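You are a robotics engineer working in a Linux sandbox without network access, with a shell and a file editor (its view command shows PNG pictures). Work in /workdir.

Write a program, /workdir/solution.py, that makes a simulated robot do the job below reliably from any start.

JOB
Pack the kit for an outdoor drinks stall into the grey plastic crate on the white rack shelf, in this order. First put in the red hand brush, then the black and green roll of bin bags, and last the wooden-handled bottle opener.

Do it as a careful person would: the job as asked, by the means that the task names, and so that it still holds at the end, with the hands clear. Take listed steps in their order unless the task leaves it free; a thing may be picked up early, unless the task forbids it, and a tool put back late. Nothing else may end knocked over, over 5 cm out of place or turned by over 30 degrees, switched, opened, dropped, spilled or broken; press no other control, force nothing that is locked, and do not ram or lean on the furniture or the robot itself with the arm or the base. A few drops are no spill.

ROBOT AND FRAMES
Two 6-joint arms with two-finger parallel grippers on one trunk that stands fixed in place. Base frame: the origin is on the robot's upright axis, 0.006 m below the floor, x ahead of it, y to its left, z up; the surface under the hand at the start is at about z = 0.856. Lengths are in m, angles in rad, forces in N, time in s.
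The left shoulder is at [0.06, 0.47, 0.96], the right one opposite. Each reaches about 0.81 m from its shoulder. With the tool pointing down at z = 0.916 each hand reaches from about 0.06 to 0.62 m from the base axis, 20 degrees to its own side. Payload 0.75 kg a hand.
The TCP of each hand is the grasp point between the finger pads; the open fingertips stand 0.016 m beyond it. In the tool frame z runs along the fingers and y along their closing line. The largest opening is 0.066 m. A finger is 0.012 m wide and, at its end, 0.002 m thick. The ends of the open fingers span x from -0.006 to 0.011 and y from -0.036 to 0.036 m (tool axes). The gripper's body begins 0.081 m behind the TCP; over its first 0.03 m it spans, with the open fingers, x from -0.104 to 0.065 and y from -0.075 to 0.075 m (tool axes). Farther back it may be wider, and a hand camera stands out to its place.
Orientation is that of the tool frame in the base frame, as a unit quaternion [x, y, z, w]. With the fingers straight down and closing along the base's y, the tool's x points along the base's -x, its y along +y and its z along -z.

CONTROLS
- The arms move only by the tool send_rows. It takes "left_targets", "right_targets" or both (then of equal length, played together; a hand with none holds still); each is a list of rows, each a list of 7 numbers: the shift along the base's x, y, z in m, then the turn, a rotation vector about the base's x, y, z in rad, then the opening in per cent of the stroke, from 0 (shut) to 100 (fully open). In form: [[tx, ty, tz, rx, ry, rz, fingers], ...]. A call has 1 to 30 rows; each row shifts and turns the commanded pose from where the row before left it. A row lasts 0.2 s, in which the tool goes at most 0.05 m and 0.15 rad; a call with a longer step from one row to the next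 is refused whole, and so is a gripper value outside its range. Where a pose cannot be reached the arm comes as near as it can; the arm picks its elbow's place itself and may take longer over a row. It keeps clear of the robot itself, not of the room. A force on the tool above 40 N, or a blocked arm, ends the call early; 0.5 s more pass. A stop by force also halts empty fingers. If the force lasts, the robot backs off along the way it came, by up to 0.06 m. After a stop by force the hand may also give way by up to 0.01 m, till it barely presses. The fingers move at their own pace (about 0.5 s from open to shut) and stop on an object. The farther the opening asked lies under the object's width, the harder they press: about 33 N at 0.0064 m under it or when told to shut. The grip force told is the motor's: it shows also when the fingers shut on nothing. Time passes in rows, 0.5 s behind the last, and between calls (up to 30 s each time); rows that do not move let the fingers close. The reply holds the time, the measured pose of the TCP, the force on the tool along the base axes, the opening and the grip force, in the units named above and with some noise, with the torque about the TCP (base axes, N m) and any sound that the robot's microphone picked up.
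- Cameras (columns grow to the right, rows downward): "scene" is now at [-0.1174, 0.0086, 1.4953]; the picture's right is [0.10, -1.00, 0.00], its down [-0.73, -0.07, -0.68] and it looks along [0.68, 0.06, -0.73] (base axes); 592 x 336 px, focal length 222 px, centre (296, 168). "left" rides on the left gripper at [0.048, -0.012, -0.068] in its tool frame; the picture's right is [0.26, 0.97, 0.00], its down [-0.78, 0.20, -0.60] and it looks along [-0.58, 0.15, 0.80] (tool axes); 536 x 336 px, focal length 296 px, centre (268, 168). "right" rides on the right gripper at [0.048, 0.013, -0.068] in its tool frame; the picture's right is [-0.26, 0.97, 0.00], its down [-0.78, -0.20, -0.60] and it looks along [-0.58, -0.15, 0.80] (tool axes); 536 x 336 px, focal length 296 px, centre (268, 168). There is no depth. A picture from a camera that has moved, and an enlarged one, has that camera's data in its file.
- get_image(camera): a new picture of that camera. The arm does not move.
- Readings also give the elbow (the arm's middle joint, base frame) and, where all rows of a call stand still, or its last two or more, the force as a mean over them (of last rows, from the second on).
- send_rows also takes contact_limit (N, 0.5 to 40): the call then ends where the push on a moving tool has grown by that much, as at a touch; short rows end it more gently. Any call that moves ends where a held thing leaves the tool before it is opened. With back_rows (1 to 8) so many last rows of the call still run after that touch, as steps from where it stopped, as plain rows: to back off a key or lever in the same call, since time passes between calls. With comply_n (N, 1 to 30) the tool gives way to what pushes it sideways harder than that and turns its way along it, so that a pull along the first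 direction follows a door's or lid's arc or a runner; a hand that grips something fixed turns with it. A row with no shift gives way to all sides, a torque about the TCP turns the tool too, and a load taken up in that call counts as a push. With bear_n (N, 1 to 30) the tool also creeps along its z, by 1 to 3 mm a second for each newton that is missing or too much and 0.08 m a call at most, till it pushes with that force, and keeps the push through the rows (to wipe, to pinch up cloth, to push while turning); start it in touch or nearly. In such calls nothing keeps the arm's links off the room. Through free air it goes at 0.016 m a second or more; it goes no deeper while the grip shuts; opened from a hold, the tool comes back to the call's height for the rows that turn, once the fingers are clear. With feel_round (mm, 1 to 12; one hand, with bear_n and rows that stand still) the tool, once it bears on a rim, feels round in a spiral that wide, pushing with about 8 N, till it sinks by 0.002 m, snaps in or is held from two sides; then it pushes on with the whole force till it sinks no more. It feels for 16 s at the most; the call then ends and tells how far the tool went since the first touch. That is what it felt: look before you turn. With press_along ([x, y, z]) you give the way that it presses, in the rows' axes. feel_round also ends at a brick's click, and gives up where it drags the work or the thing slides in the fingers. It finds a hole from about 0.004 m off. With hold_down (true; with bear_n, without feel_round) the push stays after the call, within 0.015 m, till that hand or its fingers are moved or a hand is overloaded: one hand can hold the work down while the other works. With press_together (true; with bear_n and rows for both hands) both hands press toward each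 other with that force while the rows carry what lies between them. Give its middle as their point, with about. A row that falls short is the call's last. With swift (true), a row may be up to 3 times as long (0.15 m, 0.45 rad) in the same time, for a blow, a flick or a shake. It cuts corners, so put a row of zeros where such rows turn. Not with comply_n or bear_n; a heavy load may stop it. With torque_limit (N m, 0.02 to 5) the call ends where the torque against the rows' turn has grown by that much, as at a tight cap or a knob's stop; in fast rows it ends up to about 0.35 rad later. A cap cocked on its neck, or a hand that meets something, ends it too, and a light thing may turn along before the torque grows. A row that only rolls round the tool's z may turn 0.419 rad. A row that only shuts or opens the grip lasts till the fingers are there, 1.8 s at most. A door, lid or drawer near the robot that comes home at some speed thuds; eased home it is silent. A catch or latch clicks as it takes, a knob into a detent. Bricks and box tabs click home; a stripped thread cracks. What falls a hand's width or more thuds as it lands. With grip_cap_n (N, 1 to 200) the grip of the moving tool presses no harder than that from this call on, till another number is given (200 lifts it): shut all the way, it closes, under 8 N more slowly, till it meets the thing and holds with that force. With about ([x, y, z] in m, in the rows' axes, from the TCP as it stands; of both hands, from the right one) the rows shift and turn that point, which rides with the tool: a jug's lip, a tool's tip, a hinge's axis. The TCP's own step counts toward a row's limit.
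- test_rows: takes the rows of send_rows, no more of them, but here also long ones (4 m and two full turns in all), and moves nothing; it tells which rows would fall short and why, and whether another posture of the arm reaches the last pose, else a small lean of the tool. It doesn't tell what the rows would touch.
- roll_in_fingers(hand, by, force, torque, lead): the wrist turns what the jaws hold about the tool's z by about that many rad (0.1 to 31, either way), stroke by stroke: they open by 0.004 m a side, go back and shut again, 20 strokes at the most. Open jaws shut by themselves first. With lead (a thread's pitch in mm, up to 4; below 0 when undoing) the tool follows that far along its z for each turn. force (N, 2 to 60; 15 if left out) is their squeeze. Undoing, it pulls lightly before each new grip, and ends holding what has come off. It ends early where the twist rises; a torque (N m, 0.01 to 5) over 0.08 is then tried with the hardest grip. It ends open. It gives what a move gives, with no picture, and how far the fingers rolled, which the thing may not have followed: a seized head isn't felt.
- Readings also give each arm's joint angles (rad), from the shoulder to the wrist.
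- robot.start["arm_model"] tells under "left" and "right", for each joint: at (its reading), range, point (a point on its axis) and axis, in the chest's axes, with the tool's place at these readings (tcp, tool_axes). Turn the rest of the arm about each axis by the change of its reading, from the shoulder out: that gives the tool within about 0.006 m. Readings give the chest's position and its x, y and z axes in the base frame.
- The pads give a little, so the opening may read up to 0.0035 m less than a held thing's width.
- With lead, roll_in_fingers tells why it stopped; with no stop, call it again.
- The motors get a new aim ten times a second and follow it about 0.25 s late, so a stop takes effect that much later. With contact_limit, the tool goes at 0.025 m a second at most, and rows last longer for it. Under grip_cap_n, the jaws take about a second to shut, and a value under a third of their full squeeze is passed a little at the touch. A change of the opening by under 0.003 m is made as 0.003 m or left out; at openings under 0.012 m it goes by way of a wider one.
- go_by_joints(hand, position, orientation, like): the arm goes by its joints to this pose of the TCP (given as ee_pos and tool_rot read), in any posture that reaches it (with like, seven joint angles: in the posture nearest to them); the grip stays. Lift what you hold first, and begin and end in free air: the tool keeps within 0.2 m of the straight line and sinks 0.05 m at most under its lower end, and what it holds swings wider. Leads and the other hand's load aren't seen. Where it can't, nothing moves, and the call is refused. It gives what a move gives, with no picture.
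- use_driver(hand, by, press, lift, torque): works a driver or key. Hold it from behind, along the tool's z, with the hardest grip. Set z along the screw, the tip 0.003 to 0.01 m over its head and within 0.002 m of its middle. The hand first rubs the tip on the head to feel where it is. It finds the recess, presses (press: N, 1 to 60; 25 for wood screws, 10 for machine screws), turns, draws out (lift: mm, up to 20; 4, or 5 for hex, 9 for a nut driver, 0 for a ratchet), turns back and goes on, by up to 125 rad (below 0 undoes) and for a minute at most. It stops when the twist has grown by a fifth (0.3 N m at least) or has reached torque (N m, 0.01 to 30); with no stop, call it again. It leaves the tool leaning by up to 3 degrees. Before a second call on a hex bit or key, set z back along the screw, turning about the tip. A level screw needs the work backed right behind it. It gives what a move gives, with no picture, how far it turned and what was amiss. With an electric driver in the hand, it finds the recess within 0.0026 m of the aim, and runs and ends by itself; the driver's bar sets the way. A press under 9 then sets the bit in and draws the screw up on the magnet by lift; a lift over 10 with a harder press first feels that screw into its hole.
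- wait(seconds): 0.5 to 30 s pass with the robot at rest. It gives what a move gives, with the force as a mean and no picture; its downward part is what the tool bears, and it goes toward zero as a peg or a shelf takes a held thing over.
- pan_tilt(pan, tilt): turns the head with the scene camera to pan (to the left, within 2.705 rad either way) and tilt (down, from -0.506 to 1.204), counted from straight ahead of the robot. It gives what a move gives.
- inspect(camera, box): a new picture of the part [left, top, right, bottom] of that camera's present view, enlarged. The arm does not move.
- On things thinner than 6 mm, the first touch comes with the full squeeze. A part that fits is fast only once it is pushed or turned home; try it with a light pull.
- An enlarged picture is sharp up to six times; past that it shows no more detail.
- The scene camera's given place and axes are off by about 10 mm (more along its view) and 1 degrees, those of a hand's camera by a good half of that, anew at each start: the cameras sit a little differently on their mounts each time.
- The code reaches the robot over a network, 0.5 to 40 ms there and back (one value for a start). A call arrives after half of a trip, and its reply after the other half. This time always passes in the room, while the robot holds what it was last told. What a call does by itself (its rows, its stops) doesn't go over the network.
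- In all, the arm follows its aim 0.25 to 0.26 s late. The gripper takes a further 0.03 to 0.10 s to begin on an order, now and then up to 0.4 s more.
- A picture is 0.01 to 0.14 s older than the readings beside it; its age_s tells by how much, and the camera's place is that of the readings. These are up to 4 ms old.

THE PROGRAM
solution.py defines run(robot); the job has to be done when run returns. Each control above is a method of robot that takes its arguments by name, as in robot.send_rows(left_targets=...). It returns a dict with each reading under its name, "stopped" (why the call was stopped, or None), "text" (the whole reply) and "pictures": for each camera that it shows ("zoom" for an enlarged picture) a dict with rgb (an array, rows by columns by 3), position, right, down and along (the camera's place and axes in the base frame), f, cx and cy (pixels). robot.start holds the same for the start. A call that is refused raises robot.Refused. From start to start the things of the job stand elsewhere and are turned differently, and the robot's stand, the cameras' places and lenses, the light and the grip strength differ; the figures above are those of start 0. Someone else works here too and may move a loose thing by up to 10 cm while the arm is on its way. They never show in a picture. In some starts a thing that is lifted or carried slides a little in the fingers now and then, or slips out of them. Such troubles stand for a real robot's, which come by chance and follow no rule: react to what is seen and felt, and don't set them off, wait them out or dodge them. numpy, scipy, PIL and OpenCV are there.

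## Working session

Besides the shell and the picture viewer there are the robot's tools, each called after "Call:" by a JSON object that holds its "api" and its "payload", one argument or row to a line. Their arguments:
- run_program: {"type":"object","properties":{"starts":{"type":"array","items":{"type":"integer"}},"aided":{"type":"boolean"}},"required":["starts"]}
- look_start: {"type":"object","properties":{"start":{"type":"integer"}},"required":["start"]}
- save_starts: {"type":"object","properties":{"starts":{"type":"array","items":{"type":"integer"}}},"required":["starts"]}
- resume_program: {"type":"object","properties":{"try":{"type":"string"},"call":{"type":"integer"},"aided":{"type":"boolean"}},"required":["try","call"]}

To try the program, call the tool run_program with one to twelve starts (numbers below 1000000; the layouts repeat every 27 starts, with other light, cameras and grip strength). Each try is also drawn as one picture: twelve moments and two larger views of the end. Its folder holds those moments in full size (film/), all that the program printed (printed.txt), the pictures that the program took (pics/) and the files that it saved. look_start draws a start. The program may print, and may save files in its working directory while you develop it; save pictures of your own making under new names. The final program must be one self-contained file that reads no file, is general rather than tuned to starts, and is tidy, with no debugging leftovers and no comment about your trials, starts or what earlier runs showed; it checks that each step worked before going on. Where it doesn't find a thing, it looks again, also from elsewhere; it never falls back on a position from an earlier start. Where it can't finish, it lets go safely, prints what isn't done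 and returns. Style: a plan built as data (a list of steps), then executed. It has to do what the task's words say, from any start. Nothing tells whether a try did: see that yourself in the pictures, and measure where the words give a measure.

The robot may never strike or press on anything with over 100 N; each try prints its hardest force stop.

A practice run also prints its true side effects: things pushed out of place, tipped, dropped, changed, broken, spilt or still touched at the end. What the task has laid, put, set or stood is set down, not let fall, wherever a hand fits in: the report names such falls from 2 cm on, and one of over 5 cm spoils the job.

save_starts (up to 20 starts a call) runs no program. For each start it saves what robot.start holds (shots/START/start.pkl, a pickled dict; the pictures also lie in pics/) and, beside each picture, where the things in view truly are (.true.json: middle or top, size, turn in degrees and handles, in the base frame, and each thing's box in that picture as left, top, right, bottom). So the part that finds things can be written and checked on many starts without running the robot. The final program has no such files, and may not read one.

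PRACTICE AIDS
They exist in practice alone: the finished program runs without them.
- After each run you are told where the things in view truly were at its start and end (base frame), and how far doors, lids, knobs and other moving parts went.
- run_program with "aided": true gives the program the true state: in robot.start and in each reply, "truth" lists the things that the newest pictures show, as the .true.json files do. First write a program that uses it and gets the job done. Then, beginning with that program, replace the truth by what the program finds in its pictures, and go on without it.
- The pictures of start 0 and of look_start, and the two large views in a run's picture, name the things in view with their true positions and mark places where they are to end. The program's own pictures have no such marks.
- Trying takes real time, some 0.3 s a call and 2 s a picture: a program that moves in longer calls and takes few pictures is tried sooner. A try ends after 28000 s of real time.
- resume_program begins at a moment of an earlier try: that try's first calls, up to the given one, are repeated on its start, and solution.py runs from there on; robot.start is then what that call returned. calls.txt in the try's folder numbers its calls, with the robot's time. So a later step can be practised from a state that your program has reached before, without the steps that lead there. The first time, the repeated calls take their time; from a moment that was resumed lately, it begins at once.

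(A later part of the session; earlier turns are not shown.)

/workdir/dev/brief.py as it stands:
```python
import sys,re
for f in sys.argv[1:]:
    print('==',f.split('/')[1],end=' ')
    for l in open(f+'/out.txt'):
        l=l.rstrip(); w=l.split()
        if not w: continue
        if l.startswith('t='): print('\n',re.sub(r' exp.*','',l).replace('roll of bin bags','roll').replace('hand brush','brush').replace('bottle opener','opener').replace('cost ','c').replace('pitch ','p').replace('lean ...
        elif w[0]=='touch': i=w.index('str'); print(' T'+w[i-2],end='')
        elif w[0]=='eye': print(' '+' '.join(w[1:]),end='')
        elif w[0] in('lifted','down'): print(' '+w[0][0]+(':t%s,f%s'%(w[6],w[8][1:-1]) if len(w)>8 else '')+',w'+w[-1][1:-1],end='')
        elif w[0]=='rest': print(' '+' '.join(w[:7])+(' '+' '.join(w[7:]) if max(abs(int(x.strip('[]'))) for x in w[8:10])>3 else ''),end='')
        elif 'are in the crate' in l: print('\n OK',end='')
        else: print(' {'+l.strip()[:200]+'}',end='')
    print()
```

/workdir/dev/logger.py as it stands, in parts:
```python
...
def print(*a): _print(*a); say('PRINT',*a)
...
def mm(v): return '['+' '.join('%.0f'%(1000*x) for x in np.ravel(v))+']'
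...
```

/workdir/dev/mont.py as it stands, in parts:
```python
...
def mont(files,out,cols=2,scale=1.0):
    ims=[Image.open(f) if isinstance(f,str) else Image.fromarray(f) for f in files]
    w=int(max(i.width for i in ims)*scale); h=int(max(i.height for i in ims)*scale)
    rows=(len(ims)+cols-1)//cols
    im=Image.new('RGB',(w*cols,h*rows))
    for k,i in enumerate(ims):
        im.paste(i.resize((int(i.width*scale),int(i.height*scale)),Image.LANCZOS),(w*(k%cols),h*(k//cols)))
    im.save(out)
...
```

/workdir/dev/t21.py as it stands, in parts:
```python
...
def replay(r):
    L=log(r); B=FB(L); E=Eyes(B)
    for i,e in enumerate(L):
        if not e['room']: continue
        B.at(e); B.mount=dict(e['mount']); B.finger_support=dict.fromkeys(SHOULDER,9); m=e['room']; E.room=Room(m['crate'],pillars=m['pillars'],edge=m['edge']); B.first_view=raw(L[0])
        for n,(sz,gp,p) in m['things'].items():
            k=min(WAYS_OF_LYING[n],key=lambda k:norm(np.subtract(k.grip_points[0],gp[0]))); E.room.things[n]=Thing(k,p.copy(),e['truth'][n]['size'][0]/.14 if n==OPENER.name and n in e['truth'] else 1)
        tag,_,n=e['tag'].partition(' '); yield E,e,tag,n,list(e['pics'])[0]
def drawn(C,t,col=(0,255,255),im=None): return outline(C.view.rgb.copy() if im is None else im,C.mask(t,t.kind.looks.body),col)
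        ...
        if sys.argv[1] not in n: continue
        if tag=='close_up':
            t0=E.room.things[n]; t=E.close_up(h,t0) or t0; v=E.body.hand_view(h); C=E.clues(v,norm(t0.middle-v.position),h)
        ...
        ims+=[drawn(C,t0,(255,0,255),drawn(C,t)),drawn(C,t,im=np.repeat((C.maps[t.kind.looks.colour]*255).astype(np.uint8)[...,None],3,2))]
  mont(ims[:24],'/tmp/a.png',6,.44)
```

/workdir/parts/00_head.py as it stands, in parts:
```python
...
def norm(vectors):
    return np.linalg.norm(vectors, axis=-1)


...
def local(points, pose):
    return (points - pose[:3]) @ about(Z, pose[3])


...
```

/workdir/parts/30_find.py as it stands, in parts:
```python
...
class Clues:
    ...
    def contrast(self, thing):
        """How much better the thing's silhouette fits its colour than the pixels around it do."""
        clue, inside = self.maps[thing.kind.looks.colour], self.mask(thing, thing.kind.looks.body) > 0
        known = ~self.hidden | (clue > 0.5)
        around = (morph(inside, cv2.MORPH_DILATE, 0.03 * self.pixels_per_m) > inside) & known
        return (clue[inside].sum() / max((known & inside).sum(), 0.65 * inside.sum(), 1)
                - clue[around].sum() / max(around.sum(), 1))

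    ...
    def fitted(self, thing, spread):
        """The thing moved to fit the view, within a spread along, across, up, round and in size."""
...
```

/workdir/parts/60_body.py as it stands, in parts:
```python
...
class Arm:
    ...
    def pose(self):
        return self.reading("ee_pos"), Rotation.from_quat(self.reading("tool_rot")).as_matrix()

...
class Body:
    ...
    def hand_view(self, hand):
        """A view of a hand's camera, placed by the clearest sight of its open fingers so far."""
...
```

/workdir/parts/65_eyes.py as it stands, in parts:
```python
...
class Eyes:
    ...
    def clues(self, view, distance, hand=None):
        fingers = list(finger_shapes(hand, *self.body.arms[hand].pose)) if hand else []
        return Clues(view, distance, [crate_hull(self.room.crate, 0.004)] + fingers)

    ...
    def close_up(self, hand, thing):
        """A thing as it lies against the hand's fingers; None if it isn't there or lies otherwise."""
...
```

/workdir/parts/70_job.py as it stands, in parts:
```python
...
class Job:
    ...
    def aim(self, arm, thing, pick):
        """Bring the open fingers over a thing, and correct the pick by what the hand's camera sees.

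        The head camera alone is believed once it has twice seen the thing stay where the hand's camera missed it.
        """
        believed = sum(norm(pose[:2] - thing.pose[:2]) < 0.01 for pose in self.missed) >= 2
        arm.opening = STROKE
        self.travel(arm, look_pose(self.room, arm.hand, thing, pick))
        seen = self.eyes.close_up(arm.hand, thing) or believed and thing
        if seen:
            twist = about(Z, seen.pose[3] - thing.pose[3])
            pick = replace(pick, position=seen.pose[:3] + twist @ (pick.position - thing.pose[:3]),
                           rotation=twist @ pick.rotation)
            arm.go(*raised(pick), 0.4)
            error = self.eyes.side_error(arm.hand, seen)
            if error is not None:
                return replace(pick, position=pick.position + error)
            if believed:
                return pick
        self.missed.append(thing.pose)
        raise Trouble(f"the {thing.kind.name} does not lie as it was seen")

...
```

Call:
{"api": "run_program", "payload": {
  "starts": [108,109,110,111,112,113,114,115,116,117,118,119],
  "aided": true
}}

```text
start 108: the program ran to its end; ended at 351 s after 215 calls; force stops 0; side effects: none; picture: runs/014_start108/film.png
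truly, at the start (base frame, m): hand brush middle [0.264, 0.177, 0.895], turned -43.0 degrees; order crate middle [0.596, 0.104, 0.941], turned 94.0 degrees; roll of bin bags middle [0.533, -0.225, 0.883], turned 177.0 degrees; bottle opener middle [0.318, -0.023, 0.863], turned 176.0 degrees; right curtain middle [0.516, 0.534, 1.215], slid to 0.6446 (shut 0.0, open 0.806); bean packet middle [0.522, 0.401, 0.916], turned -89.0 degrees; ring pull middle [0.634, -0.59, 1.02], turned to -0.0 degrees (shut 0.0, open 85.0); ring pull middle [0.612, -0.688, 1.02], turned to -0.0 degrees (shut 0.0, open 85.0); wheat beer can middle [0.635, -0.591, 0.94], turned -101.0 degrees; wheat beer can middle [0.613, -0.688, 0.94], turned -109.0 degrees
truly, at the end (base frame, m): hand brush middle [0.669, 0.097, 0.886], turned 92.0 degrees; order crate middle [0.595, 0.104, 0.941], turned 94.0 degrees; roll of bin bags middle [0.563, 0.051, 0.893], turned 119.0 degrees; bottle opener middle [0.581, 0.189, 0.875], turned -75.0 degrees; right curtain middle [0.516, 0.534, 1.215], slid to 0.6446 (shut 0.0, open 0.806); bean packet middle [0.522, 0.401, 0.916], turned -89.0 degrees
truly, parts that move: right curtain slides from 0 (shut) to 806 (open) mm: 644.6 at the start, 644.6 to 644.6 on the way, 644.6 at the end; ring pull turns from 0 (shut) to 85 (open) degrees: -0 at the start, -0 to -0 on the way, -0 at the end; ring pull turns from 0 (shut) to 85 (open) degrees: -0 at the start, -0 to -0 on the way, -0 at the end; ring pull turns from 0 (shut) to 85 (open) degrees: -0 at the start, -0 to -0 on the way, -0 at the end; ring pull turns from 0 (shut) to 85 (open) degrees: -0 at the start, -0 to -0 on the way, -0 at the end
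Looking again: the roll of bin bags does not lie as it was seen
Looking again: stopped in row 10 (left hand): the held thing left the tool; the commanded pose is now the measured one
Looking again: stopped in row 10 (left hand): the held thing left the tool; the commanded pose is now the measured one
The brush, the bin bags and the opener are in the crate.

start 109: the program ran to its end; ended at 338 s after 215 calls; force stops 0; side effects: none; picture: runs/014_start109/film.png
truly, at the start (base frame, m): hand brush middle [0.249, 0.245, 0.881], turned -57.0 degrees; order crate middle [0.601, 0.066, 0.928], turned -27.0 degrees; roll of bin bags middle [0.484, -0.403, 0.869], turned 90.0 degrees; bottle opener middle [0.294, -0.233, 0.85], turned -159.0 degrees; right curtain middle [0.515, 0.51, 1.202], slid to 0.6446 (shut 0.0, open 0.806); bean packet middle [0.512, 0.377, 0.903], turned -93.0 degrees
truly, at the end (base frame, m): hand brush middle [0.619, 0.037, 0.873], turned 179.0 degrees; order crate middle [0.6, 0.069, 0.928], turned -28.0 degrees; roll of bin bags middle [0.595, 0.164, 0.879], turned -34.0 degrees; bottle opener middle [0.546, 0.123, 0.862], turned 163.0 degrees; right curtain middle [0.515, 0.51, 1.202], slid to 0.6446 (shut 0.0, open 0.806); bean packet middle [0.512, 0.377, 0.903], turned -93.0 degrees; ring pull middle [0.555, -0.62, 1.006], turned to -0.0 degrees (shut 0.0, open 85.0); wheat beer can middle [0.556, -0.62, 0.926], turned -105.0 degrees
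truly, parts that move: right curtain slides from 0 (shut) to 806 (open) mm: 644.6 at the start, 644.6 to 644.6 on the way, 644.6 at the end; ring pull turns from 0 (shut) to 85 (open) degrees: -0 at the start, -0 to -0 on the way, -0 at the end; ring pull turns from 0 (shut) to 85 (open) degrees: -0 at the start, -0 to -0 on the way, -0 at the end; ring pull turns from 0 (shut) to 85 (open) degrees: -0 at the start, -0 to -0 on the way, -0 at the end
The brush, the bin bags and the opener are in the crate.

start 110: the program ran to its end; ended at 265 s after 157 calls; force stops 0; side effects: none; picture: runs/014_start110/film.png
truly, at the start (base frame, m): hand brush middle [0.288, 0.192, 0.897], turned -61.0 degrees; order crate middle [0.55, 0.051, 0.943], turned 88.0 degrees; roll of bin bags middle [0.496, -0.312, 0.884], turned 161.0 degrees; bottle opener middle [0.316, -0.186, 0.865], turned 48.0 degrees; right curtain middle [0.433, 0.56, 1.217], slid to 0.6446 (shut 0.0, open 0.806); bean packet middle [0.453, 0.428, 0.918], turned -83.0 degrees; ring pull middle [0.666, -0.546, 1.021], turned to -0.0 degrees (shut 0.0, open 85.0); ring pull middle [0.655, -0.645, 1.021], turned to -0.0 degrees (shut 0.0, open 85.0); bean packet middle [0.453, 0.428, 0.773], turned -77.0 degrees; wheat beer can middle [0.667, -0.546, 0.941], turned -95.0 degrees
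truly, at the end (base frame, m): hand brush middle [0.625, 0.052, 0.888], turned 91.0 degrees; order crate middle [0.55, 0.051, 0.943], turned 88.0 degrees; roll of bin bags middle [0.518, 0.013, 0.896], turned -109.0 degrees; bottle opener middle [0.496, 0.131, 0.877], turned -121.0 degrees; right curtain middle [0.433, 0.56, 1.217], slid to 0.6446 (shut 0.0, open 0.806); bean packet middle [0.453, 0.428, 0.918], turned -83.0 degrees
truly, parts that move: right curtain slides from 0 (shut) to 806 (open) mm: 644.6 at the start, 644.6 to 644.6 on the way, 644.6 at the end; ring pull turns from 0 (shut) to 85 (open) degrees: -0 at the start, -0 to -0 on the way, -0 at the end; ring pull turns from 0 (shut) to 85 (open) degrees: -0 at the start, -0 to -0 on the way, -0 at the end; ring pull turns from 0 (shut) to 85 (open) degrees: -0 at the start, -0 to -0 on the way, -0 at the end
The brush, the bin bags and the opener are in the crate.

start 111: the program ran to its end; ended at 322 s after 200 calls; force stops 0; side effects: none; picture: runs/014_start111/film.png
truly, at the start (base frame, m): hand brush middle [0.336, 0.253, 0.895], turned -115.0 degrees; order crate middle [0.631, 0.14, 0.941], turned -86.0 degrees; roll of bin bags middle [0.531, -0.237, 0.883], turned 126.0 degrees; bottle opener middle [0.315, -0.05, 0.863], turned -30.0 degrees; ring pull middle [0.577, -0.524, 1.02], turned to -0.0 degrees (shut 0.0, open 85.0); ring pull middle [0.544, -0.619, 1.02], turned to -0.0 degrees (shut 0.0, open 85.0); right curtain middle [0.587, 0.606, 1.215], slid to 0.6446 (shut 0.0, open 0.806); wheat beer can middle [0.578, -0.525, 0.94], turned -108.0 degrees; wheat beer can middle [0.545, -0.619, 0.94], turned -116.0 degrees; bean packet middle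 [0.578, 0.473, 0.916], turned -96.0 degrees; crown cap middle [0.693, -0.485, 1.13], turned -82.0 degrees; ring pull middle [0.478, -0.721, 0.888], turned to -0.0 degrees (shut 0.0, open 85.0); ring pull middle [0.601, -0.591, 0.891], turned to -0.0 degrees (shut 0.0, open 85.0); crown cap middle [0.708, -0.621, 1.13], turned -104.0 degrees; beer bottle middle [0.693, -0.485, 0.994], turned -82.0 degrees
truly, at the end (base frame, m): hand brush middle [0.715, 0.163, 0.886], turned 91.0 degrees; order crate middle [0.63, 0.14, 0.941], turned -86.0 degrees; roll of bin bags middle [0.577, 0.154, 0.895], turned 118.0 degrees; bottle opener middle [0.619, 0.223, 0.875], turned 107.0 degrees; ring pull middle [0.544, -0.619, 1.02], turned to -0.0 degrees (shut 0.0, open 85.0); ring pull middle [0.577, -0.524, 1.02], turned to -0.0 degrees (shut 0.0, open 85.0); wheat beer can middle [0.545, -0.619, 0.94], turned -116.0 degrees; wheat beer can middle [0.578, -0.525, 0.94], turned -108.0 degrees; right curtain middle [0.587, 0.606, 1.215], slid to 0.6446 (shut 0.0, open 0.806); bean packet middle [0.578, 0.473, 0.916], turned -96.0 degrees; ring pull middle [0.478, -0.721, 0.888], turned to -0.0 degrees (shut 0.0, open 85.0)
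truly, parts that move: ring pull turns from 0 (shut) to 85 (open) degrees: -0 at the start, -0 to -0 on the way, -0 at the end; ring pull turns from 0 (shut) to 85 (open) degrees: -0 at the start, -0 to -0 on the way, -0 at the end; right curtain slides from 0 (shut) to 806 (open) mm: 644.6 at the start, 644.6 to 644.6 on the way, 644.6 at the end; ring pull turns from 0 (shut) to 85 (open) degrees: -0 at the start, -0 to -0 on the way, -0 at the end; ring pull turns from 0 (shut) to 85 (open) degrees: -0 at the start, -0 to -0 on the way, -0 at the end
The brush, the bin bags and the opener are in the crate.

start 112: the program ran to its end; ended at 724 s after 328 calls; force stops 9, the hardest at 48 N; side effects: order crate was pushed out of place; picture: runs/014_start112/film.png
truly, at the start (base frame, m): hand brush middle [0.278, 0.153, 0.879], turned -79.0 degrees; order crate middle [0.555, 0.052, 0.925], turned 14.0 degrees; roll of bin bags middle [0.426, -0.332, 0.867], turned 104.0 degrees; bottle opener middle [0.314, -0.106, 0.847], turned -85.0 degrees; right curtain middle [0.461, 0.528, 1.199], slid to 0.6446 (shut 0.0, open 0.806); bean packet middle [0.478, 0.396, 0.9], turned -85.0 degrees
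truly, at the end (base frame, m): hand brush middle [0.598, 0.062, 0.87], turned 19.0 degrees; order crate middle [0.575, 0.142, 0.925], turned 10.0 degrees; roll of bin bags middle [0.631, 0.21, 0.879], turned 15.0 degrees; bottle opener middle [0.314, -0.106, 0.847], turned -85.0 degrees; right curtain middle [0.461, 0.528, 1.199], slid to 0.6446 (shut 0.0, open 0.806); bean packet middle [0.478, 0.396, 0.9], turned -85.0 degrees; bean packet middle [0.478, 0.396, 0.755], turned -79.0 degrees
truly, parts that move: right curtain slides from 0 (shut) to 806 (open) mm: 644.6 at the start, 644.6 to 644.6 on the way, 644.6 at the end; ring pull turns from 0 (shut) to 85 (open) degrees: -0 at the start, -0 to -0 on the way, -0 at the end; ring pull turns from 0 (shut) to 85 (open) degrees: -0 at the start, -0 to -0 on the way, -0 at the end; ring pull turns from 0 (shut) to 85 (open) degrees: -0 at the start, -0 to -0 on the way, -0 at the end
Looking again: neither hand can move the roll of bin bags from where it lies
Looking again: neither hand can move the roll of bin bags from where it lies
Looking again: neither hand can move the roll of bin bags from where it lies
Looking again: neither hand can move the roll of bin bags from where it lies
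Looking again: neither hand can move the roll of bin bags from where it lies
Looking again: neither hand can move the roll of bin bags from where it lies
Looking again: neither hand can move the roll of bin bags from where it lies
Looking again: neither hand can move the roll of bin bags from where it lies
Looking again: neither hand can move the roll of bin bags from where it lies
Looking again: neither hand can move the roll of bin bags from where it lies
Looking again: neither hand can move the roll of bin bags from where it lies
Looking again: neither hand can move the roll of bin bags from where it lies
Stopped: the roll of bin bags is still outside the crate. Not done: put the roll of bin bags into the crate; put the bottle opener into the crate; leave the crate in its place
Could not tidy up: stopped in row 9 (left hand): the arm was blocked (hand on something outside); the commanded pose is now the measured one

start 113: the program ran to its end; ended at 275 s after 164 calls; force stops 0; side effects: none; picture: runs/014_start113/film.png
truly, at the start (base frame, m): hand brush middle [0.232, 0.142, 0.88], turned -90.0 degrees; order crate middle [0.53, 0.065, 0.927], turned 27.0 degrees; roll of bin bags middle [0.455, -0.344, 0.868], turned 131.0 degrees; bottle opener middle [0.227, -0.173, 0.848], turned 112.0 degrees; right curtain middle [0.445, 0.496, 1.201], slid to 0.6446 (shut 0.0, open 0.806); bean packet middle [0.451, 0.363, 0.902], turned -90.0 degrees
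truly, at the end (base frame, m): hand brush middle [0.544, -0.011, 0.872], turned 33.0 degrees; order crate middle [0.53, 0.065, 0.927], turned 27.0 degrees; roll of bin bags middle [0.457, 0.057, 0.88], turned -125.0 degrees; bottle opener middle [0.592, 0.152, 0.86], turned 116.0 degrees; right curtain middle [0.445, 0.496, 1.201], slid to 0.6446 (shut 0.0, open 0.806); bean packet middle [0.451, 0.363, 0.902], turned -90.0 degrees; ring pull middle [0.557, -0.629, 1.005], turned to -0.0 degrees (shut 0.0, open 85.0); wheat beer can middle [0.558, -0.629, 0.925], turned -102.0 degrees
truly, parts that move: right curtain slides from 0 (shut) to 806 (open) mm: 644.6 at the start, 644.6 to 644.6 on the way, 644.6 at the end; ring pull turns from 0 (shut) to 85 (open) degrees: -0 at the start, -0 to -0 on the way, -0 at the end; ring pull turns from 0 (shut) to 85 (open) degrees: -0 at the start, -0 to -0 on the way, -0 at the end; ring pull turns from 0 (shut) to 85 (open) degrees: -0 at the start, -0 to -0 on the way, -0 at the end
The brush, the bin bags and the opener are in the crate.

start 114: the program ran to its end; ended at 286 s after 181 calls; force stops 0; side effects: none; picture: runs/014_start114/film.png
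truly, at the start (base frame, m): hand brush middle [0.326, 0.186, 0.891], turned 80.0 degrees; order crate middle [0.608, 0.116, 0.937], turned -4.0 degrees; roll of bin bags middle [0.468, -0.277, 0.879], turned 137.0 degrees; bottle opener middle [0.308, -0.084, 0.859], turned 86.0 degrees; right curtain middle [0.593, 0.528, 1.211], slid to 0.6446 (shut 0.0, open 0.806); ring pull middle [0.599, -0.603, 1.016], turned to -0.0 degrees (shut 0.0, open 85.0); bean packet middle [0.585, 0.395, 0.912], turned -95.0 degrees; wheat beer can middle [0.6, -0.603, 0.936], turned -107.0 degrees; wheat beer can middle [0.569, -0.698, 0.936], turned -115.0 degrees
truly, at the end (base frame, m): hand brush middle [0.61, 0.037, 0.882], turned 178.0 degrees; order crate middle [0.608, 0.116, 0.937], turned -4.0 degrees; roll of bin bags middle [0.625, 0.173, 0.891], turned 148.0 degrees; bottle opener middle [0.518, 0.144, 0.871], turned 162.0 degrees; right curtain middle [0.593, 0.528, 1.211], slid to 0.6446 (shut 0.0, open 0.806); ring pull middle [0.599, -0.603, 1.016], turned to -0.0 degrees (shut 0.0, open 85.0); bean packet middle [0.585, 0.395, 0.912], turned -95.0 degrees
truly, parts that move: right curtain slides from 0 (shut) to 806 (open) mm: 644.6 at the start, 644.6 to 644.6 on the way, 644.6 at the end; ring pull turns from 0 (shut) to 85 (open) degrees: -0 at the start, -0 to -0 on the way, -0 at the end; ring pull turns from 0 (shut) to 85 (open) degrees: -0 at the start, -0 to -0 on the way, -0 at the end; ring pull turns from 0 (shut) to 85 (open) degrees: -0 at the start, -0 to -0 on the way, -0 at the end; ring pull turns from 0 (shut) to 85 (open) degrees: -0 at the start, -0 to -0 on the way, -0 at the end
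Looking again: stopped in row 7 (right hand): the held thing left the tool; the commanded pose is now the measured one
The brush, the bin bags and the opener are in the crate.

start 115: the program ran to its end; ended at 303 s after 188 calls; force stops 0; side effects: none; picture: runs/014_start115/film.png
truly, at the start (base frame, m): hand brush middle [0.339, 0.193, 0.899], turned -81.0 degrees; order crate middle [0.617, 0.135, 0.945], turned -7.0 degrees; roll of bin bags middle [0.647, -0.254, 0.886], turned 80.0 degrees; bottle opener middle [0.326, -0.116, 0.867], turned -54.0 degrees; right curtain middle [0.476, 0.569, 1.219], slid to 0.6446 (shut 0.0, open 0.806); bean packet middle [0.492, 0.436, 0.92], turned -85.0 degrees; ring pull middle [0.676, -0.544, 1.024], turned to -0.0 degrees (shut 0.0, open 85.0); ring pull middle [0.662, -0.643, 1.024], turned to -0.0 degrees (shut 0.0, open 85.0); bean packet middle [0.492, 0.436, 0.775], turned -79.0 degrees; wheat beer can middle [0.677, -0.544, 0.943], turned -97.0 degrees
truly, at the end (base frame, m): hand brush middle [0.634, 0.194, 0.89], turned 169.0 degrees; order crate middle [0.617, 0.135, 0.945], turned -7.0 degrees; roll of bin bags middle [0.583, 0.044, 0.898], turned -10.0 degrees; bottle opener middle [0.586, 0.115, 0.879], turned -12.0 degrees; right curtain middle [0.476, 0.569, 1.219], slid to 0.6446 (shut 0.0, open 0.806); bean packet middle [0.492, 0.436, 0.92], turned -85.0 degrees
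truly, parts that move: right curtain slides from 0 (shut) to 806 (open) mm: 644.6 at the start, 644.6 to 644.6 on the way, 644.6 at the end; ring pull turns from 0 (shut) to 85 (open) degrees: -0 at the start, -0 to -0 on the way, -0 at the end; ring pull turns from 0 (shut) to 85 (open) degrees: -0 at the start, -0 to -0 on the way, -0 at the end; ring pull turns from 0 (shut) to 85 (open) degrees: -0 at the start, -0 to -0 on the way, -0 at the end
Looking again: the bottle opener is not in the fingers
The brush, the bin bags and the opener are in the crate.

start 116: the program ran to its end; ended at 223 s after 128 calls; force stops 0; side effects: none; picture: runs/014_start116/film.png
truly, at the start (base frame, m): hand brush middle [0.26, 0.21, 0.889], turned -53.0 degrees; order crate middle [0.542, 0.013, 0.935], turned -82.0 degrees; roll of bin bags middle [0.536, -0.349, 0.876], turned -41.0 degrees; bottle opener middle [0.327, -0.197, 0.857], turned -114.0 degrees; right curtain middle [0.48, 0.565, 1.209], slid to 0.6446 (shut 0.0, open 0.806); bean packet middle [0.495, 0.433, 0.91], turned -85.0 degrees; ring pull middle [0.677, -0.548, 1.013], turned to -0.0 degrees (shut 0.0, open 85.0); ring pull middle [0.662, -0.646, 1.013], turned to -0.0 degrees (shut 0.0, open 85.0); bean packet middle [0.495, 0.433, 0.765], turned -79.0 degrees
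truly, at the end (base frame, m): hand brush middle [0.613, 0.026, 0.88], turned 96.0 degrees; order crate middle [0.542, 0.013, 0.935], turned -82.0 degrees; roll of bin bags middle [0.489, -0.009, 0.886], turned 70.0 degrees; right curtain middle [0.48, 0.565, 1.209], slid to 0.6446 (shut 0.0, open 0.806); bean packet middle [0.495, 0.433, 0.91], turned -85.0 degrees
truly, parts that move: right curtain slides from 0 (shut) to 806 (open) mm: 644.6 at the start, 644.6 to 644.6 on the way, 644.6 at the end; ring pull turns from 0 (shut) to 85 (open) degrees: -0 at the start, -0 to -0 on the way, -0 at the end; ring pull turns from 0 (shut) to 85 (open) degrees: -0 at the start, -0 to -0 on the way, -0 at the end; ring pull turns from 0 (shut) to 85 (open) degrees: -0 at the start, -0 to -0 on the way, -0 at the end; ring pull turns from 0 (shut) to 85 (open) degrees: -0 at the start, -0 to -0 on the way, -0 at the end; ring pull turns from 0 (shut) to 85 (open) degrees: -0 at the start, -0 to -0 on the way, -0 at the end; ring pull turns from 0 (shut) to 85 (open) degrees: -0 at the start, -0 to -0 on the way, -0 at the end
Looking again: the roll of bin bags does not lie as it was seen
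The brush, the bin bags and the opener are in the crate.

start 117: the program ran to its end; ended at 333 s after 210 calls; force stops 0; side effects: none; picture: runs/014_start117/film.png
truly, at the start (base frame, m): hand brush middle [0.305, 0.157, 0.891], turned 57.0 degrees; order crate middle [0.656, 0.098, 0.937], turned 169.0 degrees; roll of bin bags middle [0.5, -0.196, 0.878], turned -169.0 degrees; bottle opener middle [0.315, -0.204, 0.859], turned -71.0 degrees; right curtain middle [0.457, 0.529, 1.211], slid to 0.6446 (shut 0.0, open 0.806); bean packet middle [0.476, 0.396, 0.912], turned -84.0 degrees; ring pull middle [0.681, -0.58, 1.016], turned to -0.0 degrees (shut 0.0, open 85.0); bean packet middle [0.476, 0.396, 0.767], turned -78.0 degrees; ring pull middle [0.668, -0.679, 1.016], turned to -0.0 degrees (shut 0.0, open 85.0)
truly, at the end (base frame, m): hand brush middle [0.66, 0.161, 0.882], turned 163.0 degrees; order crate middle [0.656, 0.098, 0.937], turned 169.0 degrees; roll of bin bags middle [0.559, 0.04, 0.888], turned 161.0 degrees; bottle opener middle [0.599, 0.095, 0.871], turned -16.0 degrees; right curtain middle [0.457, 0.529, 1.211], slid to 0.6446 (shut 0.0, open 0.806); bean packet middle [0.476, 0.396, 0.912], turned -84.0 degrees
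truly, parts that move: right curtain slides from 0 (shut) to 806 (open) mm: 644.6 at the start, 644.6 to 644.6 on the way, 644.6 at the end; ring pull turns from 0 (shut) to 85 (open) degrees: -0 at the start, -0 to -0 on the way, -0 at the end; ring pull turns from 0 (shut) to 85 (open) degrees: -0 at the start, -0 to -0 on the way, -0 at the end; ring pull turns from 0 (shut) to 85 (open) degrees: -0 at the start, -0 to -0 on the way, -0 at the end
Looking again: the roll of bin bags does not lie as it was seen
The brush, the bin bags and the opener are in the crate.

start 118: the program ran to its end; ended at 422 s after 252 calls; force stops 0; side effects: none; picture: runs/014_start118/film.png
truly, at the start (base frame, m): hand brush middle [0.331, 0.087, 0.887], turned -105.0 degrees; order crate middle [0.549, -0.03, 0.933], turned -99.0 degrees; roll of bin bags middle [0.345, -0.453, 0.874], turned -108.0 degrees; bottle opener middle [0.304, -0.121, 0.855], turned 72.0 degrees; right curtain middle [0.579, 0.42, 1.207], slid to 0.6446 (shut 0.0, open 0.806); bean packet middle [0.569, 0.287, 0.908], turned -96.0 degrees
truly, at the end (base frame, m): hand brush middle [0.471, -0.037, 0.878], turned -91.0 degrees; order crate middle [0.549, -0.03, 0.933], turned -99.0 degrees; roll of bin bags middle [0.63, -0.093, 0.886], turned -102.0 degrees; bottle opener middle [0.304, -0.121, 0.855], turned 72.0 degrees; right curtain middle [0.579, 0.42, 1.207], slid to 0.6446 (shut 0.0, open 0.806); bean packet middle [0.569, 0.287, 0.908], turned -96.0 degrees
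truly, parts that move: right curtain slides from 0 (shut) to 806 (open) mm: 644.6 at the start, 644.6 to 644.6 on the way, 644.6 at the end; ring pull turns from 0 (shut) to 85 (open) degrees: -0 at the start, -0 to -0 on the way, -0 at the end; ring pull turns from 0 (shut) to 85 (open) degrees: -0 at the start, -0 to -0 on the way, -0 at the end; ring pull turns from 0 (shut) to 85 (open) degrees: -0 at the start, -0 to -0 on the way, -0 at the end; ring pull turns from 0 (shut) to 85 (open) degrees: -0 at the start, -0 to -0 on the way, -0 at the end
Looking again: the roll of bin bags does not lie as it was seen
Looking again: neither hand can move the roll of bin bags from where it lies
Looking again: neither hand can move the roll of bin bags from where it lies
Looking again: neither hand can move the roll of bin bags from where it lies
Looking again: neither hand can move the roll of bin bags from where it lies
Looking again: neither hand can move the roll of bin bags from where it lies
Looking again: neither hand can move the roll of bin bags from where it lies
Looking again: neither hand can move the roll of bin bags from where it lies
Looking again: neither hand can move the roll of bin bags from where it lies
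Looking again: neither hand can move the roll of bin bags from where it lies
Looking again: neither hand can move the roll of bin bags from where it lies
Looking again: neither hand can move the roll of bin bags from where it lies
Looking again: neither hand can move the roll of bin bags from where it lies
Stopped: the roll of bin bags is still outside the crate. Not done: put the roll of bin bags into the crate; put the bottle opener into the crate; leave the crate in its place

start 119: the program ran to its end; ended at 541 s after 269 calls; force stops 0; side effects: none; picture: runs/014_start119/film.png
truly, at the start (base frame, m): hand brush middle [0.337, 0.292, 0.882], turned -87.0 degrees; order crate middle [0.605, 0.135, 0.928], turned 171.0 degrees; roll of bin bags middle [0.511, -0.199, 0.869], turned 52.0 degrees; bottle opener middle [0.368, -0.1, 0.85], turned -124.0 degrees; ring pull middle [0.572, -0.597, 1.007], turned to -0.0 degrees (shut 0.0, open 85.0); ring pull middle [0.604, -0.502, 1.007], turned to -0.0 degrees (shut 0.0, open 85.0); wheat beer can middle [0.573, -0.597, 0.926], turned -115.0 degrees; wheat beer can middle [0.605, -0.502, 0.926], turned -107.0 degrees; ring pull middle [0.629, -0.568, 0.877], turned to -0.0 degrees (shut 0.0, open 85.0)
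truly, at the end (base frame, m): hand brush middle [0.573, 0.057, 0.873], turned -6.0 degrees; order crate middle [0.604, 0.136, 0.928], turned 170.0 degrees; roll of bin bags middle [0.6, 0.196, 0.88], turned -24.0 degrees; bottle opener middle [0.565, 0.143, 0.862], turned -9.0 degrees; ring pull middle [0.572, -0.597, 1.007], turned to -0.0 degrees (shut 0.0, open 85.0); ring pull middle [0.604, -0.502, 1.007], turned to -0.0 degrees (shut 0.0, open 85.0); wheat beer can middle [0.573, -0.597, 0.926], turned -115.0 degrees
truly, parts that move: ring pull turns from 0 (shut) to 85 (open) degrees: -0 at the start, -0 to -0 on the way, -0 at the end; ring pull turns from 0 (shut) to 85 (open) degrees: -0 at the start, -0 to -0 on the way, -0 at the end; ring pull turns from 0 (shut) to 85 (open) degrees: -0 at the start, -0 to -0 on the way, -0 at the end; right curtain slides from 0 (shut) to 806 (open) mm: 644.6 at the start, 644.6 to 644.6 on the way, 644.6 at the end; ring pull turns from 0 (shut) to 85 (open) degrees: -0 at the start, -0 to -0 on the way, -0 at the end
Looking again: the roll of bin bags is not in the fingers
The brush, the bin bags and the opener are in the crate.
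```

```bash
cd /workdir; python3 dev/brief.py runs/014* | sed -e 's/{PRINT Looking again: neither hand[^}]*}/NH/g' -e 's/; the commanded pose is now the measured one//g' -e 's/PRINT Looking again: //g' -e 's/; the comm[^}]*}/}/g' | cut -c1-900
```

```text
== 014_start108  {SURVEY [1 2 0] [10 268]} L[0 -0]-1 k0/0
 t=18 brush left crate c0/29 p-10 l0.15 -0.85 | C[-6 3]2 k0/0 S2 l:t0,f41,w36 T1(9) d:t55,f3,w36 rest [-14 8 18] -2 tilt 90 L[5 -3]1
 t=88 roll right relay c0/17 p0 l0.00 0.00 | C[-22 25]6 SNONE {the roll of bin bags does not lie as it was seen} L[5 -3]1
 t=110 roll right relay c0/18 p0 l0.00 0.00 | C[-1 6]4 S8 l:t14,f39,w47 T-11(25) d:t16,f-4,w45 L[1 1]-0
 t=167 roll left crate c2/9 p-30 l0.15 0.15 | C[21 -23]12 S12 l:t86,f35,w51 T2(13) d:t91,f12,w50 rest [-21 9 25] -5 tilt 81 L[-2 -1]0
 t=222 opener left crate c1/4 p-20 l0.15 0.00 | C[2 -10]3 S2 T1(17) {STOPPED t=247 stopped in row 10 (left hand): the held thing left the tool} {stopped in row 10 (left hand): the held thing left the tool} d:t0,f0,w0 L[-3 0]0
 t=256 opener left crate c1/7 p-20 l0.15 -0.15 | C[-5 -10]3 S4 T1(19) {STOPPED t=282 stopped in row 10 (left hand): the held thing left the tool} {stopped in row 10 (left hand): the held thing left the tool} d:t0,f0,w0 L[-3 -0]1
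 t=291 opener left crate c1/5 p0 l0.15 0.00 | C[1 -5]3 S2 T4(18) l:t11,f45,w20 T-1(20) d:t13,f10,w20 rest [-4 0 7] -4 tilt 0
 OK
== 014_start109  {SURVEY [-6 0 7] [-50 228]} L[0 -6]-0 k0/0
 t=20 brush left crate c0/35 p-20 l0.00 0.55 | C[-4 -5]2 k0/0 S4 l:t7,f39,w37 T-19(16) d:t39,f-30,w37 rest [-2 7 11] -3 tilt 90 L[8 8]0
 t=102 roll right relay c0/30 p-10 l0.00 0.00 | C[-4 3]3 S3 l:t3,f41,w50 T-5(16) d:t2,f-1,w50 L[-4 -4]0
 t=155 roll left crate c2/23 p20 l0.15 0.45 | C[-14 -8]3 S6 l:t6,f38,w50 T-6(10) d:t33,f3,w50 rest [15 -3 17] -6 tilt 56 L[0 -4]0
 t=212 opener right relay c0/14 p0 l0.00 0.00 | C[1 3]3 S0 T-8(30) l:t1,f50,w22 T-8(22) d:t0,f0,w22 L[3 4]1
 t=271 opener left crate c1/7 p-20 l0.15 0.00 | C[20 16]2 S0 T-7(17) l:t9,f48,w22 T-7(16) d:t9,f10,w22 rest [-22 -2 0] -4 tilt 0
 OK
== 014_start110  {SURVEY [-1 3 -1] [115 238]} L[0 -4]-0 k0/0
 t=18 brush left crate c1/23 p-10 l0.15 -0.75 | C[3 -3]-0 k0/0 S0 l:t0,f43,w36 T11(6) d:t43,f0,w36 rest [1 -6 19] 3 tilt 90 L[7 -4]1
 t=91 roll right crate c0/19 p30 l0.00 0.00 | C[6 15]0 S8 l:t7,f37,w50 T3(10) d:t8,f9,w50 rest [18 4 27] -2 tilt 2 L[2 1]1
 t=144 opener right relay c0/12 p20 l0.00 0.00 | C[-7 -5]-2 S0 T-1(31) l:t3,f36,w22 T-2(16) d:t3,f-1,w22 L[3 1]1
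 t=200 opener left crate c0/3 p20 l0.00 0.00 | C[1 2]0 S1 T2(20) l:t0,f40,w22 T2(18) d:t0,f12,w22 rest [-6 1 8] 1 tilt 0
 OK
== 014_start111  {SURVEY [0 -0 1] [-105 268]} L[1 -3]0 k0/0
 t=18 brush left crate c1/33 p-20 l0.15 -0.75 | C[-4 -3]3 k0/0 S5 l:t1,f38,w36 T-3(13) d:t44,f-11,w36 {TEXT left hand out of reach, approached as far as the arm can: row 1 (row 1: the arm can't take that pose from this posture; short by 0.0 m and 0.052 rad)} rest [8 -4 17] -3 tilt 90 L[1 5]-2
 t=97 roll right relay c0/26 p20 l0.00 0.00 | C[-9 -3]-3 S1 l:t2,f39,w50 T-1(16) d:t0,f0,w49 L[1 4]-2
 t=148 roll left crate c1/17 p30 l0.15 -0.30 | C[-7 -7]7 S15 l:t2,f35,w50 T-3(12) d:t17,f8,w49 rest [-8 2 26] -6 tilt 2 L[1 1]0
 t=204 opener right relay c0/13 p10 l0.00 0.00 | C[-6 10]2 S2 T1(20) l:t1,f41,w20 T1(19) d:t1,f0,w20 L[3 0]1
 t=262 opener left crate c1/7 p-20 l0.00 0.00 | C[7 3]4 S0 T-2(19) l:t1,f45,w20 T-0(16) d:t1,f12,w20 rest [-7 -2 6] -2 tilt 0
 OK
== 014_start112  {SURVEY [-1 -1 1] [95 254]} L[0 -3]0 k0/0 {SLIDE [57 57 0] 1.1 right [554 51 841 241]} {CRATE [1 0]} {slid [59 36 0] [613 87 841 241]} L[-1 -4]0 k0/0 {SLIDE [-57 57 0] 0.0 left [613 87 841 241]} {CRATE [0 -0]} {slid [22 89 0] [576 140 841 176]} L[0 -3]0 k0/0
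 t=135 brush left crate c1/27 p20 l0.15 -0.75 | C[6 -2]-3 k0/0 S0 l:t3,f39,w35 T-1(14) d:t44,f-9,w35 rest [18 -1 17] 9 tilt 90 L[3 1]0
 t=208 roll right relay c0/24 p0 l0.00 0.00 | C[-29 20]1 S3 l:t2,f45,w47 T-7(13) d:t2,f-1,w46 L[-3 -2]-0
 t=264 roll left crate c7/22 p50 l0.00 0.00 | C[14 -11]-0 S1 {STOPPED t=284 stopped in row 10 (left hand): the force on the tool passed its limit  [('[404 -189 902]', '0.582', array([  9.2, -15.6,   0.8]))]} {STOPPED t=287 stopped in row 7 (left hand): the force on the tool passed its limit a [('[406 -190 917]', '0.583', array([-7.2, 13.5, -3.6]))]} {STOPPED t=288 stopped in row 3 (left hand): the force on the tool passed its limit a [('[404 -191 915]', '0.582', array([-8. , 14.8, -2.5]))]} l:t4,f37,w50 {STOPPED t=291 stopped in row 9 (left hand): the force on the tool passed its limit a [('[407 -194 1041]', '0.585', array([-6.2, 10.6, -2.1]))]} {STOPPED t=292 stopped in row 3 (left hand): the force on the tool passed its limit a [('[404 -192 1026]', '0.582', array([-6.2, 11.5, -4.9]))]} T7(10) d:t0,f12,w50 {UNCONFIRMED} rest [6 19 26] 5 tilt 2 {REJ roll [106 -410]-63} {REJ roll [81 -770
== 014_start113  {SURVEY [-0 0 0] [0 210]} L[2 -3]0 k0/0
 t=19 brush left crate c3/23 p20 l0.30 -0.85 | C[12 1]3 k0/0 S8 l:t1,f34,w36 T8(10) d:t48,f-4,w36 rest [-5 5 18] -1 tilt 90 L[5 4]-3
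 t=98 roll right crate c0/16 p-30 l0.00 -0.15 | C[2 -15]2 S12 l:t1,f39,w49 T-8(13) d:t3,f10,w47 rest [0 4 26] -3 tilt 2 L[1 -1]1
 t=161 opener right relay c0/16 p0 l0.00 0.00 | C[6 -5]5 S3 T-2(25) l:t2,f43,w19 T-3(25) d:t1,f-1,w19 L[3 0]-1
 t=212 opener left crate c2/8 p-20 l0.15 0.00 | C[-13 1]2 S2 T6(19) l:t10,f34,w19 T4(14) d:t9,f10,w19 rest [8 -5 6] -2 tilt 0
 OK
== 014_start114  {SURVEY [-6 -0 8] [-85 286]} L[-1 6]0 k0/0
 t=18 brush left crate c2/29 p-20 l0.30 0.85 | C[6 8]-3 k0/0 S5 l:t0,f39,w38 T-12(13) d:t50,f-19,w38 rest [-13 -2 10] 2 tilt 90 L[9 3]-2
 t=91 roll right relay c0/23 p0 l0.00 0.00 | C[-6 -1]-1 S1 {STOPPED t=110 stopped in row 7 (right hand): the held thing left the tool} {stopped in row 7 (right hand): the held thing left the tool} d:t2,f-1,w0 L[7 3]-2
 t=120 roll right relay c0/23 p0 l0.00 0.00 | C[0 4]-2 S5 l:t3,f38,w50 T3(20) d:t2,f-1,w50 L[5 7]-1
 t=165 roll left crate c5/12 p30 l0.30 0.15 | C[-6 8]1 S1 l:t3,f28,w50 T2(10) d:t1,f12,w49 rest [-6 7 19] 2 tilt 2 L[5 4]1
 t=221 opener left crate c1/3 p-20 l0.00 0.00 | C[-5 3]-0 S2 T-6(17) l:t1,f48,w19 T-5(14) d:t0,f12,w19 rest [-3 -3 -1] 1 tilt 0
 OK
== 014_start115  {SURVEY [-6 -5 5] [85 264]} L[5 -9]-0 k0/0
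 t=18 brush left crate c4/35 p-30 l0.45 -0.75 | C[-9 4]3 k0/0 S5 l:t2,f37,w39 T5(14) d:t45,f-3,w39 rest [5 15 13] -4 tilt 90 L[-0 9]2
 t=87 roll right relay c1/23 p-30 l0.15 0.00 | C[-1 -1]-3 S10 l:t5,f35,w50 T1(12) d:t5,f-2,w50 L[-5 4]1
 t=144 roll left crate c1/11 p-20 l0.15 0.30 | C[6 4]-0 S1 l:t3,f40,w50 T-6(11) d:t21,f6,w50 rest [-3 10 21] -3 tilt 2 L[0 -3]1
 t=202 opener left crate c1/4 p20 l0.15 0.00 | C[-8 10]4 S4 T-6(20) {the bottle opener is not in the fingers} d:t0,f0,w0 L[-2 -3]0
 t=239 opener left crate c2/7 p20 l0.00 -0.15 | C[-9 10]3 S3 T-6(18) l:t2,f38,w21 T-7(15) d:t9,f10,w20 rest [7 -8 2] -5 tilt 0
 OK
== 014_start116  {SURVEY [1 -0 -1] [80 270]} L[0 -1]-1 k0/0
 t=18 brush left crate c1/34 p-10 l0.15 -0.85 | C[9 5]3 k0/0 S8 l:t0,f44,w36 T15(9) d:t39,f-5,w36 rest [3 -1 19] -2 tilt 90 L[-4 -0]-1
 t=86 roll right crate c1/23 p-30 l0.00 -0.30 | CNONE {the roll of bin bags does not lie as it was seen} L[2 2]0
 t=103 roll right crate c0/22 p-30 l0.00 -0.30 | C[14 2]-3 S4 l:t56,f28,w52 T-6(10) d:t37,f2,w52 rest [15 2 25] 2 tilt 56 L[0 0]-1
 t=163 opener right crate c1/11 p-20 l0.15 0.00 | C[-7 3]-1 S3 T2(29) l:t10,f38,w21 T-0(17) d:t9,f10,w21 rest [5 5 8] 1 tilt 0
 OK
== 014_start117  {SURVEY [-9 -2 4] [100 250]} L[-3 6]-0 k0/0
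 t=17 brush left crate c1/43 p-30 l0.15 -0.55 | C[11 0]4 k0/0 S1 l:t0,f40,w36 T-5(20) d:t28,f-28,w36 rest [-10 3 14] -6 tilt 90 L[6 -4]0
 t=91 roll right relay c0/35 p-20 l0.00 0.00 | CNONE {the roll of bin bags does not lie as it was seen} L[5 -14]8
 t=110 roll right relay c1/36 p-20 l0.15 0.00 | C[-7 -10]7 S1 l:t48,f24,w50 T-5(15) d:t47,f-11,w49 L[7 4]-0
 t=163 roll left crate c1/28 p20 l0.15 -0.30 | C[-6 -8]4 S11 l:t58,f25,w53 T-1(12) d:t41,f2,w53 rest [-6 -2 20] -8 tilt 56 L[-1 -5]-0
 t=216 opener right relay c0/20 p10 l0.00 0.00 | C[-7 1]-2 S2 T-6(26) l:t3,f44,w21 T-3(19) d:t1,f0,w21 L[-5 -3]1
 t=274 opener left crate c0/13 p20 l0.00 -0.15 | C[-1 4]5 S7 T-3(17) l:t1,f45,w21 T1(15) d:t7,f10,w21 rest [3 0 3] -5 tilt 0
 OK
== 014_start118  {SURVEY [-1 -1 1] [-105 274]} L[1 -5]-1 k0/0
 t=20 brush right crate c1/19 p-30 l0.15 -0.55 | C[-8 -2]-0 k0/0 S1 l:t1,f36,w36 T4(11) d:t30,f3,w36 rest [7 -5 17] 8 tilt 90 L[-2 -4]0
 t=87 roll right crate c0/13 p-20 l0.00 0.45 | CNONE {the roll of bin bags does not lie as it was seen} L[-2 -4]1
 t=98 roll right crate c0/13 p-20 l0.00 0.45 | C[7 -9]3 S8 l:t1,f41,w50 T2(12) d:t22,f6,w49 {UNCONFIRMED} rest [-1 10 25] -3 tilt 2 {REJ roll [180 174]62} {REJ roll [559 204]79} L[178 253]-53 NH {REJ roll [180 174]62} {REJ roll [545 204]-88} {REJ roll [197 275]-77} {REJ roll [547 210]-88} {REJ roll [162 178]51} {REJ roll [546 209]-89} {REJ roll [564 254]-85} L[547 296]69 NH {REJ roll [546 207]-87} {REJ roll [180 172]65} {REJ roll [552 291]73} {REJ roll [560 209]79} {REJ roll [198 273]-79} {REJ roll [549 208]-88} {REJ roll [556 218]-86} {REJ roll [168 180]53} L[548 297]68 NH {REJ roll [557 203]81} {REJ roll [201 231]-90} {REJ roll [554 296]71} {REJ roll [565 205]71} {REJ roll [205 279]-82} {REJ roll [556 208]82} {REJ roll [561 253]-82} {REJ roll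 [168 175]54} L[547 296]68 NH {REJ roll [545 208]-88} {REJ roll [184 175]63} {REJ roll [560 209]79} {REJ roll [177 174]61} {REJ roll [550 211]-84}
== 014_start119  {SURVEY [-6 1 7] [-90 282]} L[3 -8]-0 k0/0
 t=19 brush left crate c1/45 p30 l0.15 -0.65 | C[-7 -8]-1 k0/0 S1 l:t5,f40,w36 T13(7) d:t34,f4,w36 rest [10 -4 11] 6 tilt 90 L[-2 9]1
 t=80 roll right relay c0/40 p10 l0.00 0.00 | C[-7 -3]-1 S0 l:t3,f36,w50 T-1(16) d:t2,f-1,w50 L[4 9]2
 t=156 roll left crate c17/33 p-30 l0.45 0.00 | C[25 -3]-3 S1 {the roll of bin bags is not in the fingers} d:t9,f-3,w0 L[8 4]0 {SLIDE [40 0 0] 0.0 left [599 136 850 2975]} {CRATE [-5 -0]} {slid [27 -3 0] [626 133 850 2979]} L[6 -1]-1
 t=242 roll right relay c1/49 p-30 l0.00 0.00 | C[-1 4]1 S12 l:t8,f36,w50 T-3(11) d:t9,f-3,w50 L[-2 6]1
 t=326 roll left crate c1/18 p20 l0.15 0.60 | C[0 -7]-2 S9 l:t5,f45,w50 T-3(12) d:t28,f5,w50 rest [2 -11 18] 1 tilt 56 L[2 -4]0
 t=385 opener right relay c0/12 p-20 l0.00 0.00 | C[5 2]0 S0 T-8(22) l:t1,f48,w19 T-7(19) d:t1,f0,w19 L[-3 -1]-1
 t=448 opener left crate c1/5 p20 l0.15 -0.15 | C[-3 4]-1 S1 T-9(18) l:t9,f57,w19 T-6(13) d:t0,f12,w19 rest [4 1 0] 1 tilt 0 {SLIDE [-27 3 -0] 0.0 left [626 133 850 2979]} {CRATE [-4 2]} {slid [0 2 0] [600 138 850 2956]}
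 OK
```

```bash
cd /workdir && export OMP_NUM_THREADS=1 OPENBLAS_NUM_THREADS=1 && python3 dev/t21.py roll runs/014_start108 runs/014_start111 runs/014_start113 runs/014_start118 2>&1 | tail -3; cat > dev/t22.py <<'E'
from t21 import *
ims=[]
for r in sys.argv[2:]:
    for E,e,tag,n,h in replay(r):
        if sys.argv[1] in n and tag in('close_up',):
            t0=E.room.things[n]; t=E.close_up(h,t0) or t0; v=E.body.hand_view(h); C=E.clues(v,norm(t0.middle-v.position),h)
            ims+=[drawn(C,t0,(255,0,255),drawn(C,t)),drawn(C,t,im=np.repeat((C.maps[t.kind.looks.colour]*255).astype(np.uint8)[...,None],3,2))]
mont(ims[:24],'/tmp/a.png',6,.5)
E
python3 dev/t22.py roll runs/014_start108 runs/014_start111 runs/014_start112 runs/014_start113 runs/014_start118 runs/014_start110
```

```text
(no output)
```

View /tmp/a.png

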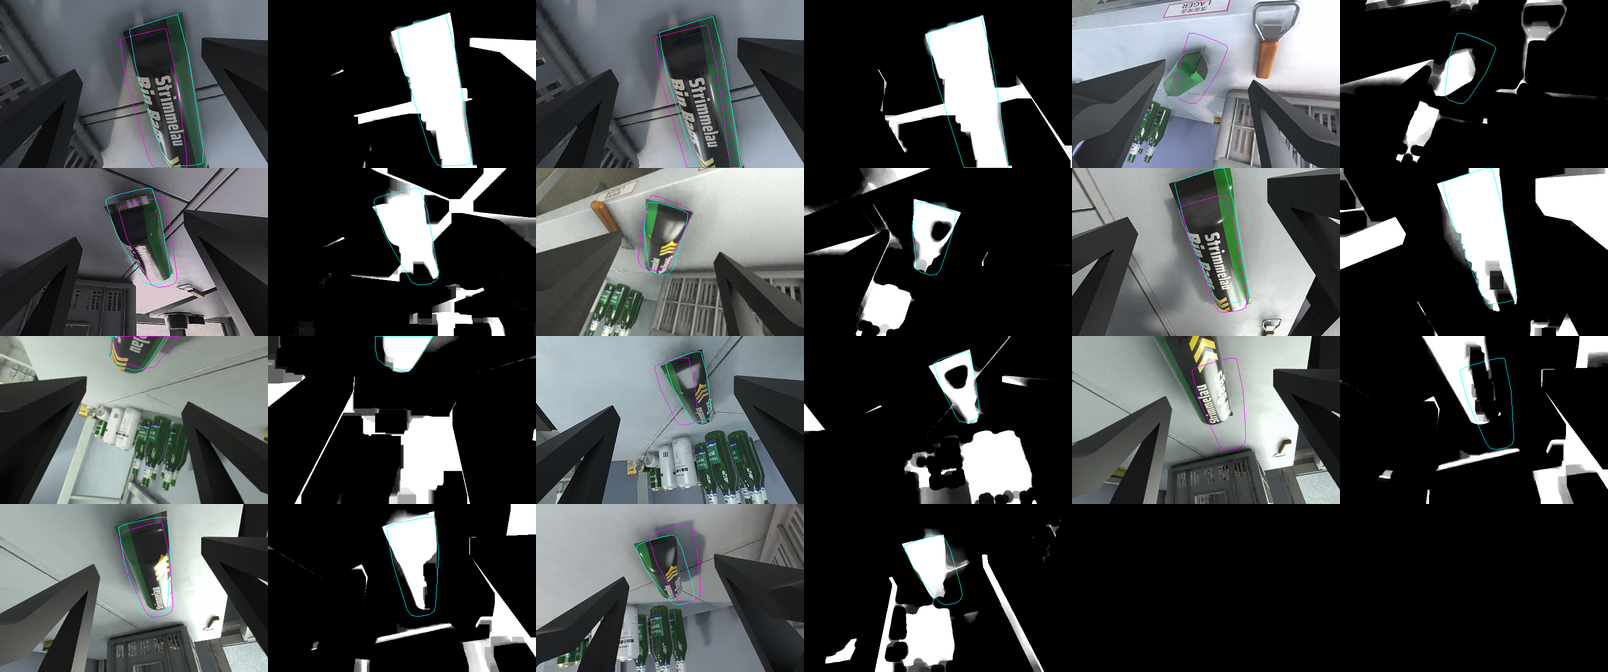

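```bash
cd /workdir && export OMP_NUM_THREADS=1 OPENBLAS_NUM_THREADS=1 && cat > dev/t25.py <<'E'
from t21 import *
ims=[]
for r in sys.argv[2:]:
    for E,e,tag,n,h in replay(r):
        if sys.argv[1] not in n: continue
        if tag=='close_up': seen=E.close_up(h,E.room.things[n])
        if tag=='side_error' and seen:
            v=E.body.hand_view(h); C=E.clues(v,norm(seen.middle-v.position),h); t=C.fitted(seen,(0.004, 0.01, 0.003, 0.05, 0))
            print(r[-3:],mm(local(t.pose[:3],seen.pose)),'%.0f %.2f'%(np.degrees(t.pose[3]-seen.pose[3]),C.contrast(t)),end='; ')
            ims+=[drawn(C,seen,(255,0,255),drawn(C,t)),drawn(C,t,im=np.repeat((C.maps[t.kind.looks.colour]*255).astype(np.uint8)[...,None],3,2))]
mont(ims[:36],'/tmp/a.png',6,.5)
E
python3 dev/t25.py roll runs/014_start{108,110,111,112,113,115,117,118,119}
```

```text
108 [-2 3 -3] 2 0.72; 108 [-1 2 -2] 1 0.71; 110 [-1 3 -3] -5 0.70; 111 [-1 3 -3] -2 0.83; 111 [0 -15 -1] -4 0.72; 112 [-1 -12 -4] -0 0.85; 112 [1 1 -3] 3 0.64; 113 [-1 15 -0] -1 0.73; 115 [-1 -16 -2] 2 0.65; 115 [-2 0 -1] 2 0.59; 117 [2 -1 -1] -2 0.84; 117 [-3 -11 -4] 1 0.85; 118 [2 -0 -4] 0 0.65; 119 [-0 -2 -3] 4 0.63; 119 [2 1 -5] 2 0.72; 119 [0 4 -1] -1 0.48; 119 [-2 10 -2] 0 0.65; 
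```

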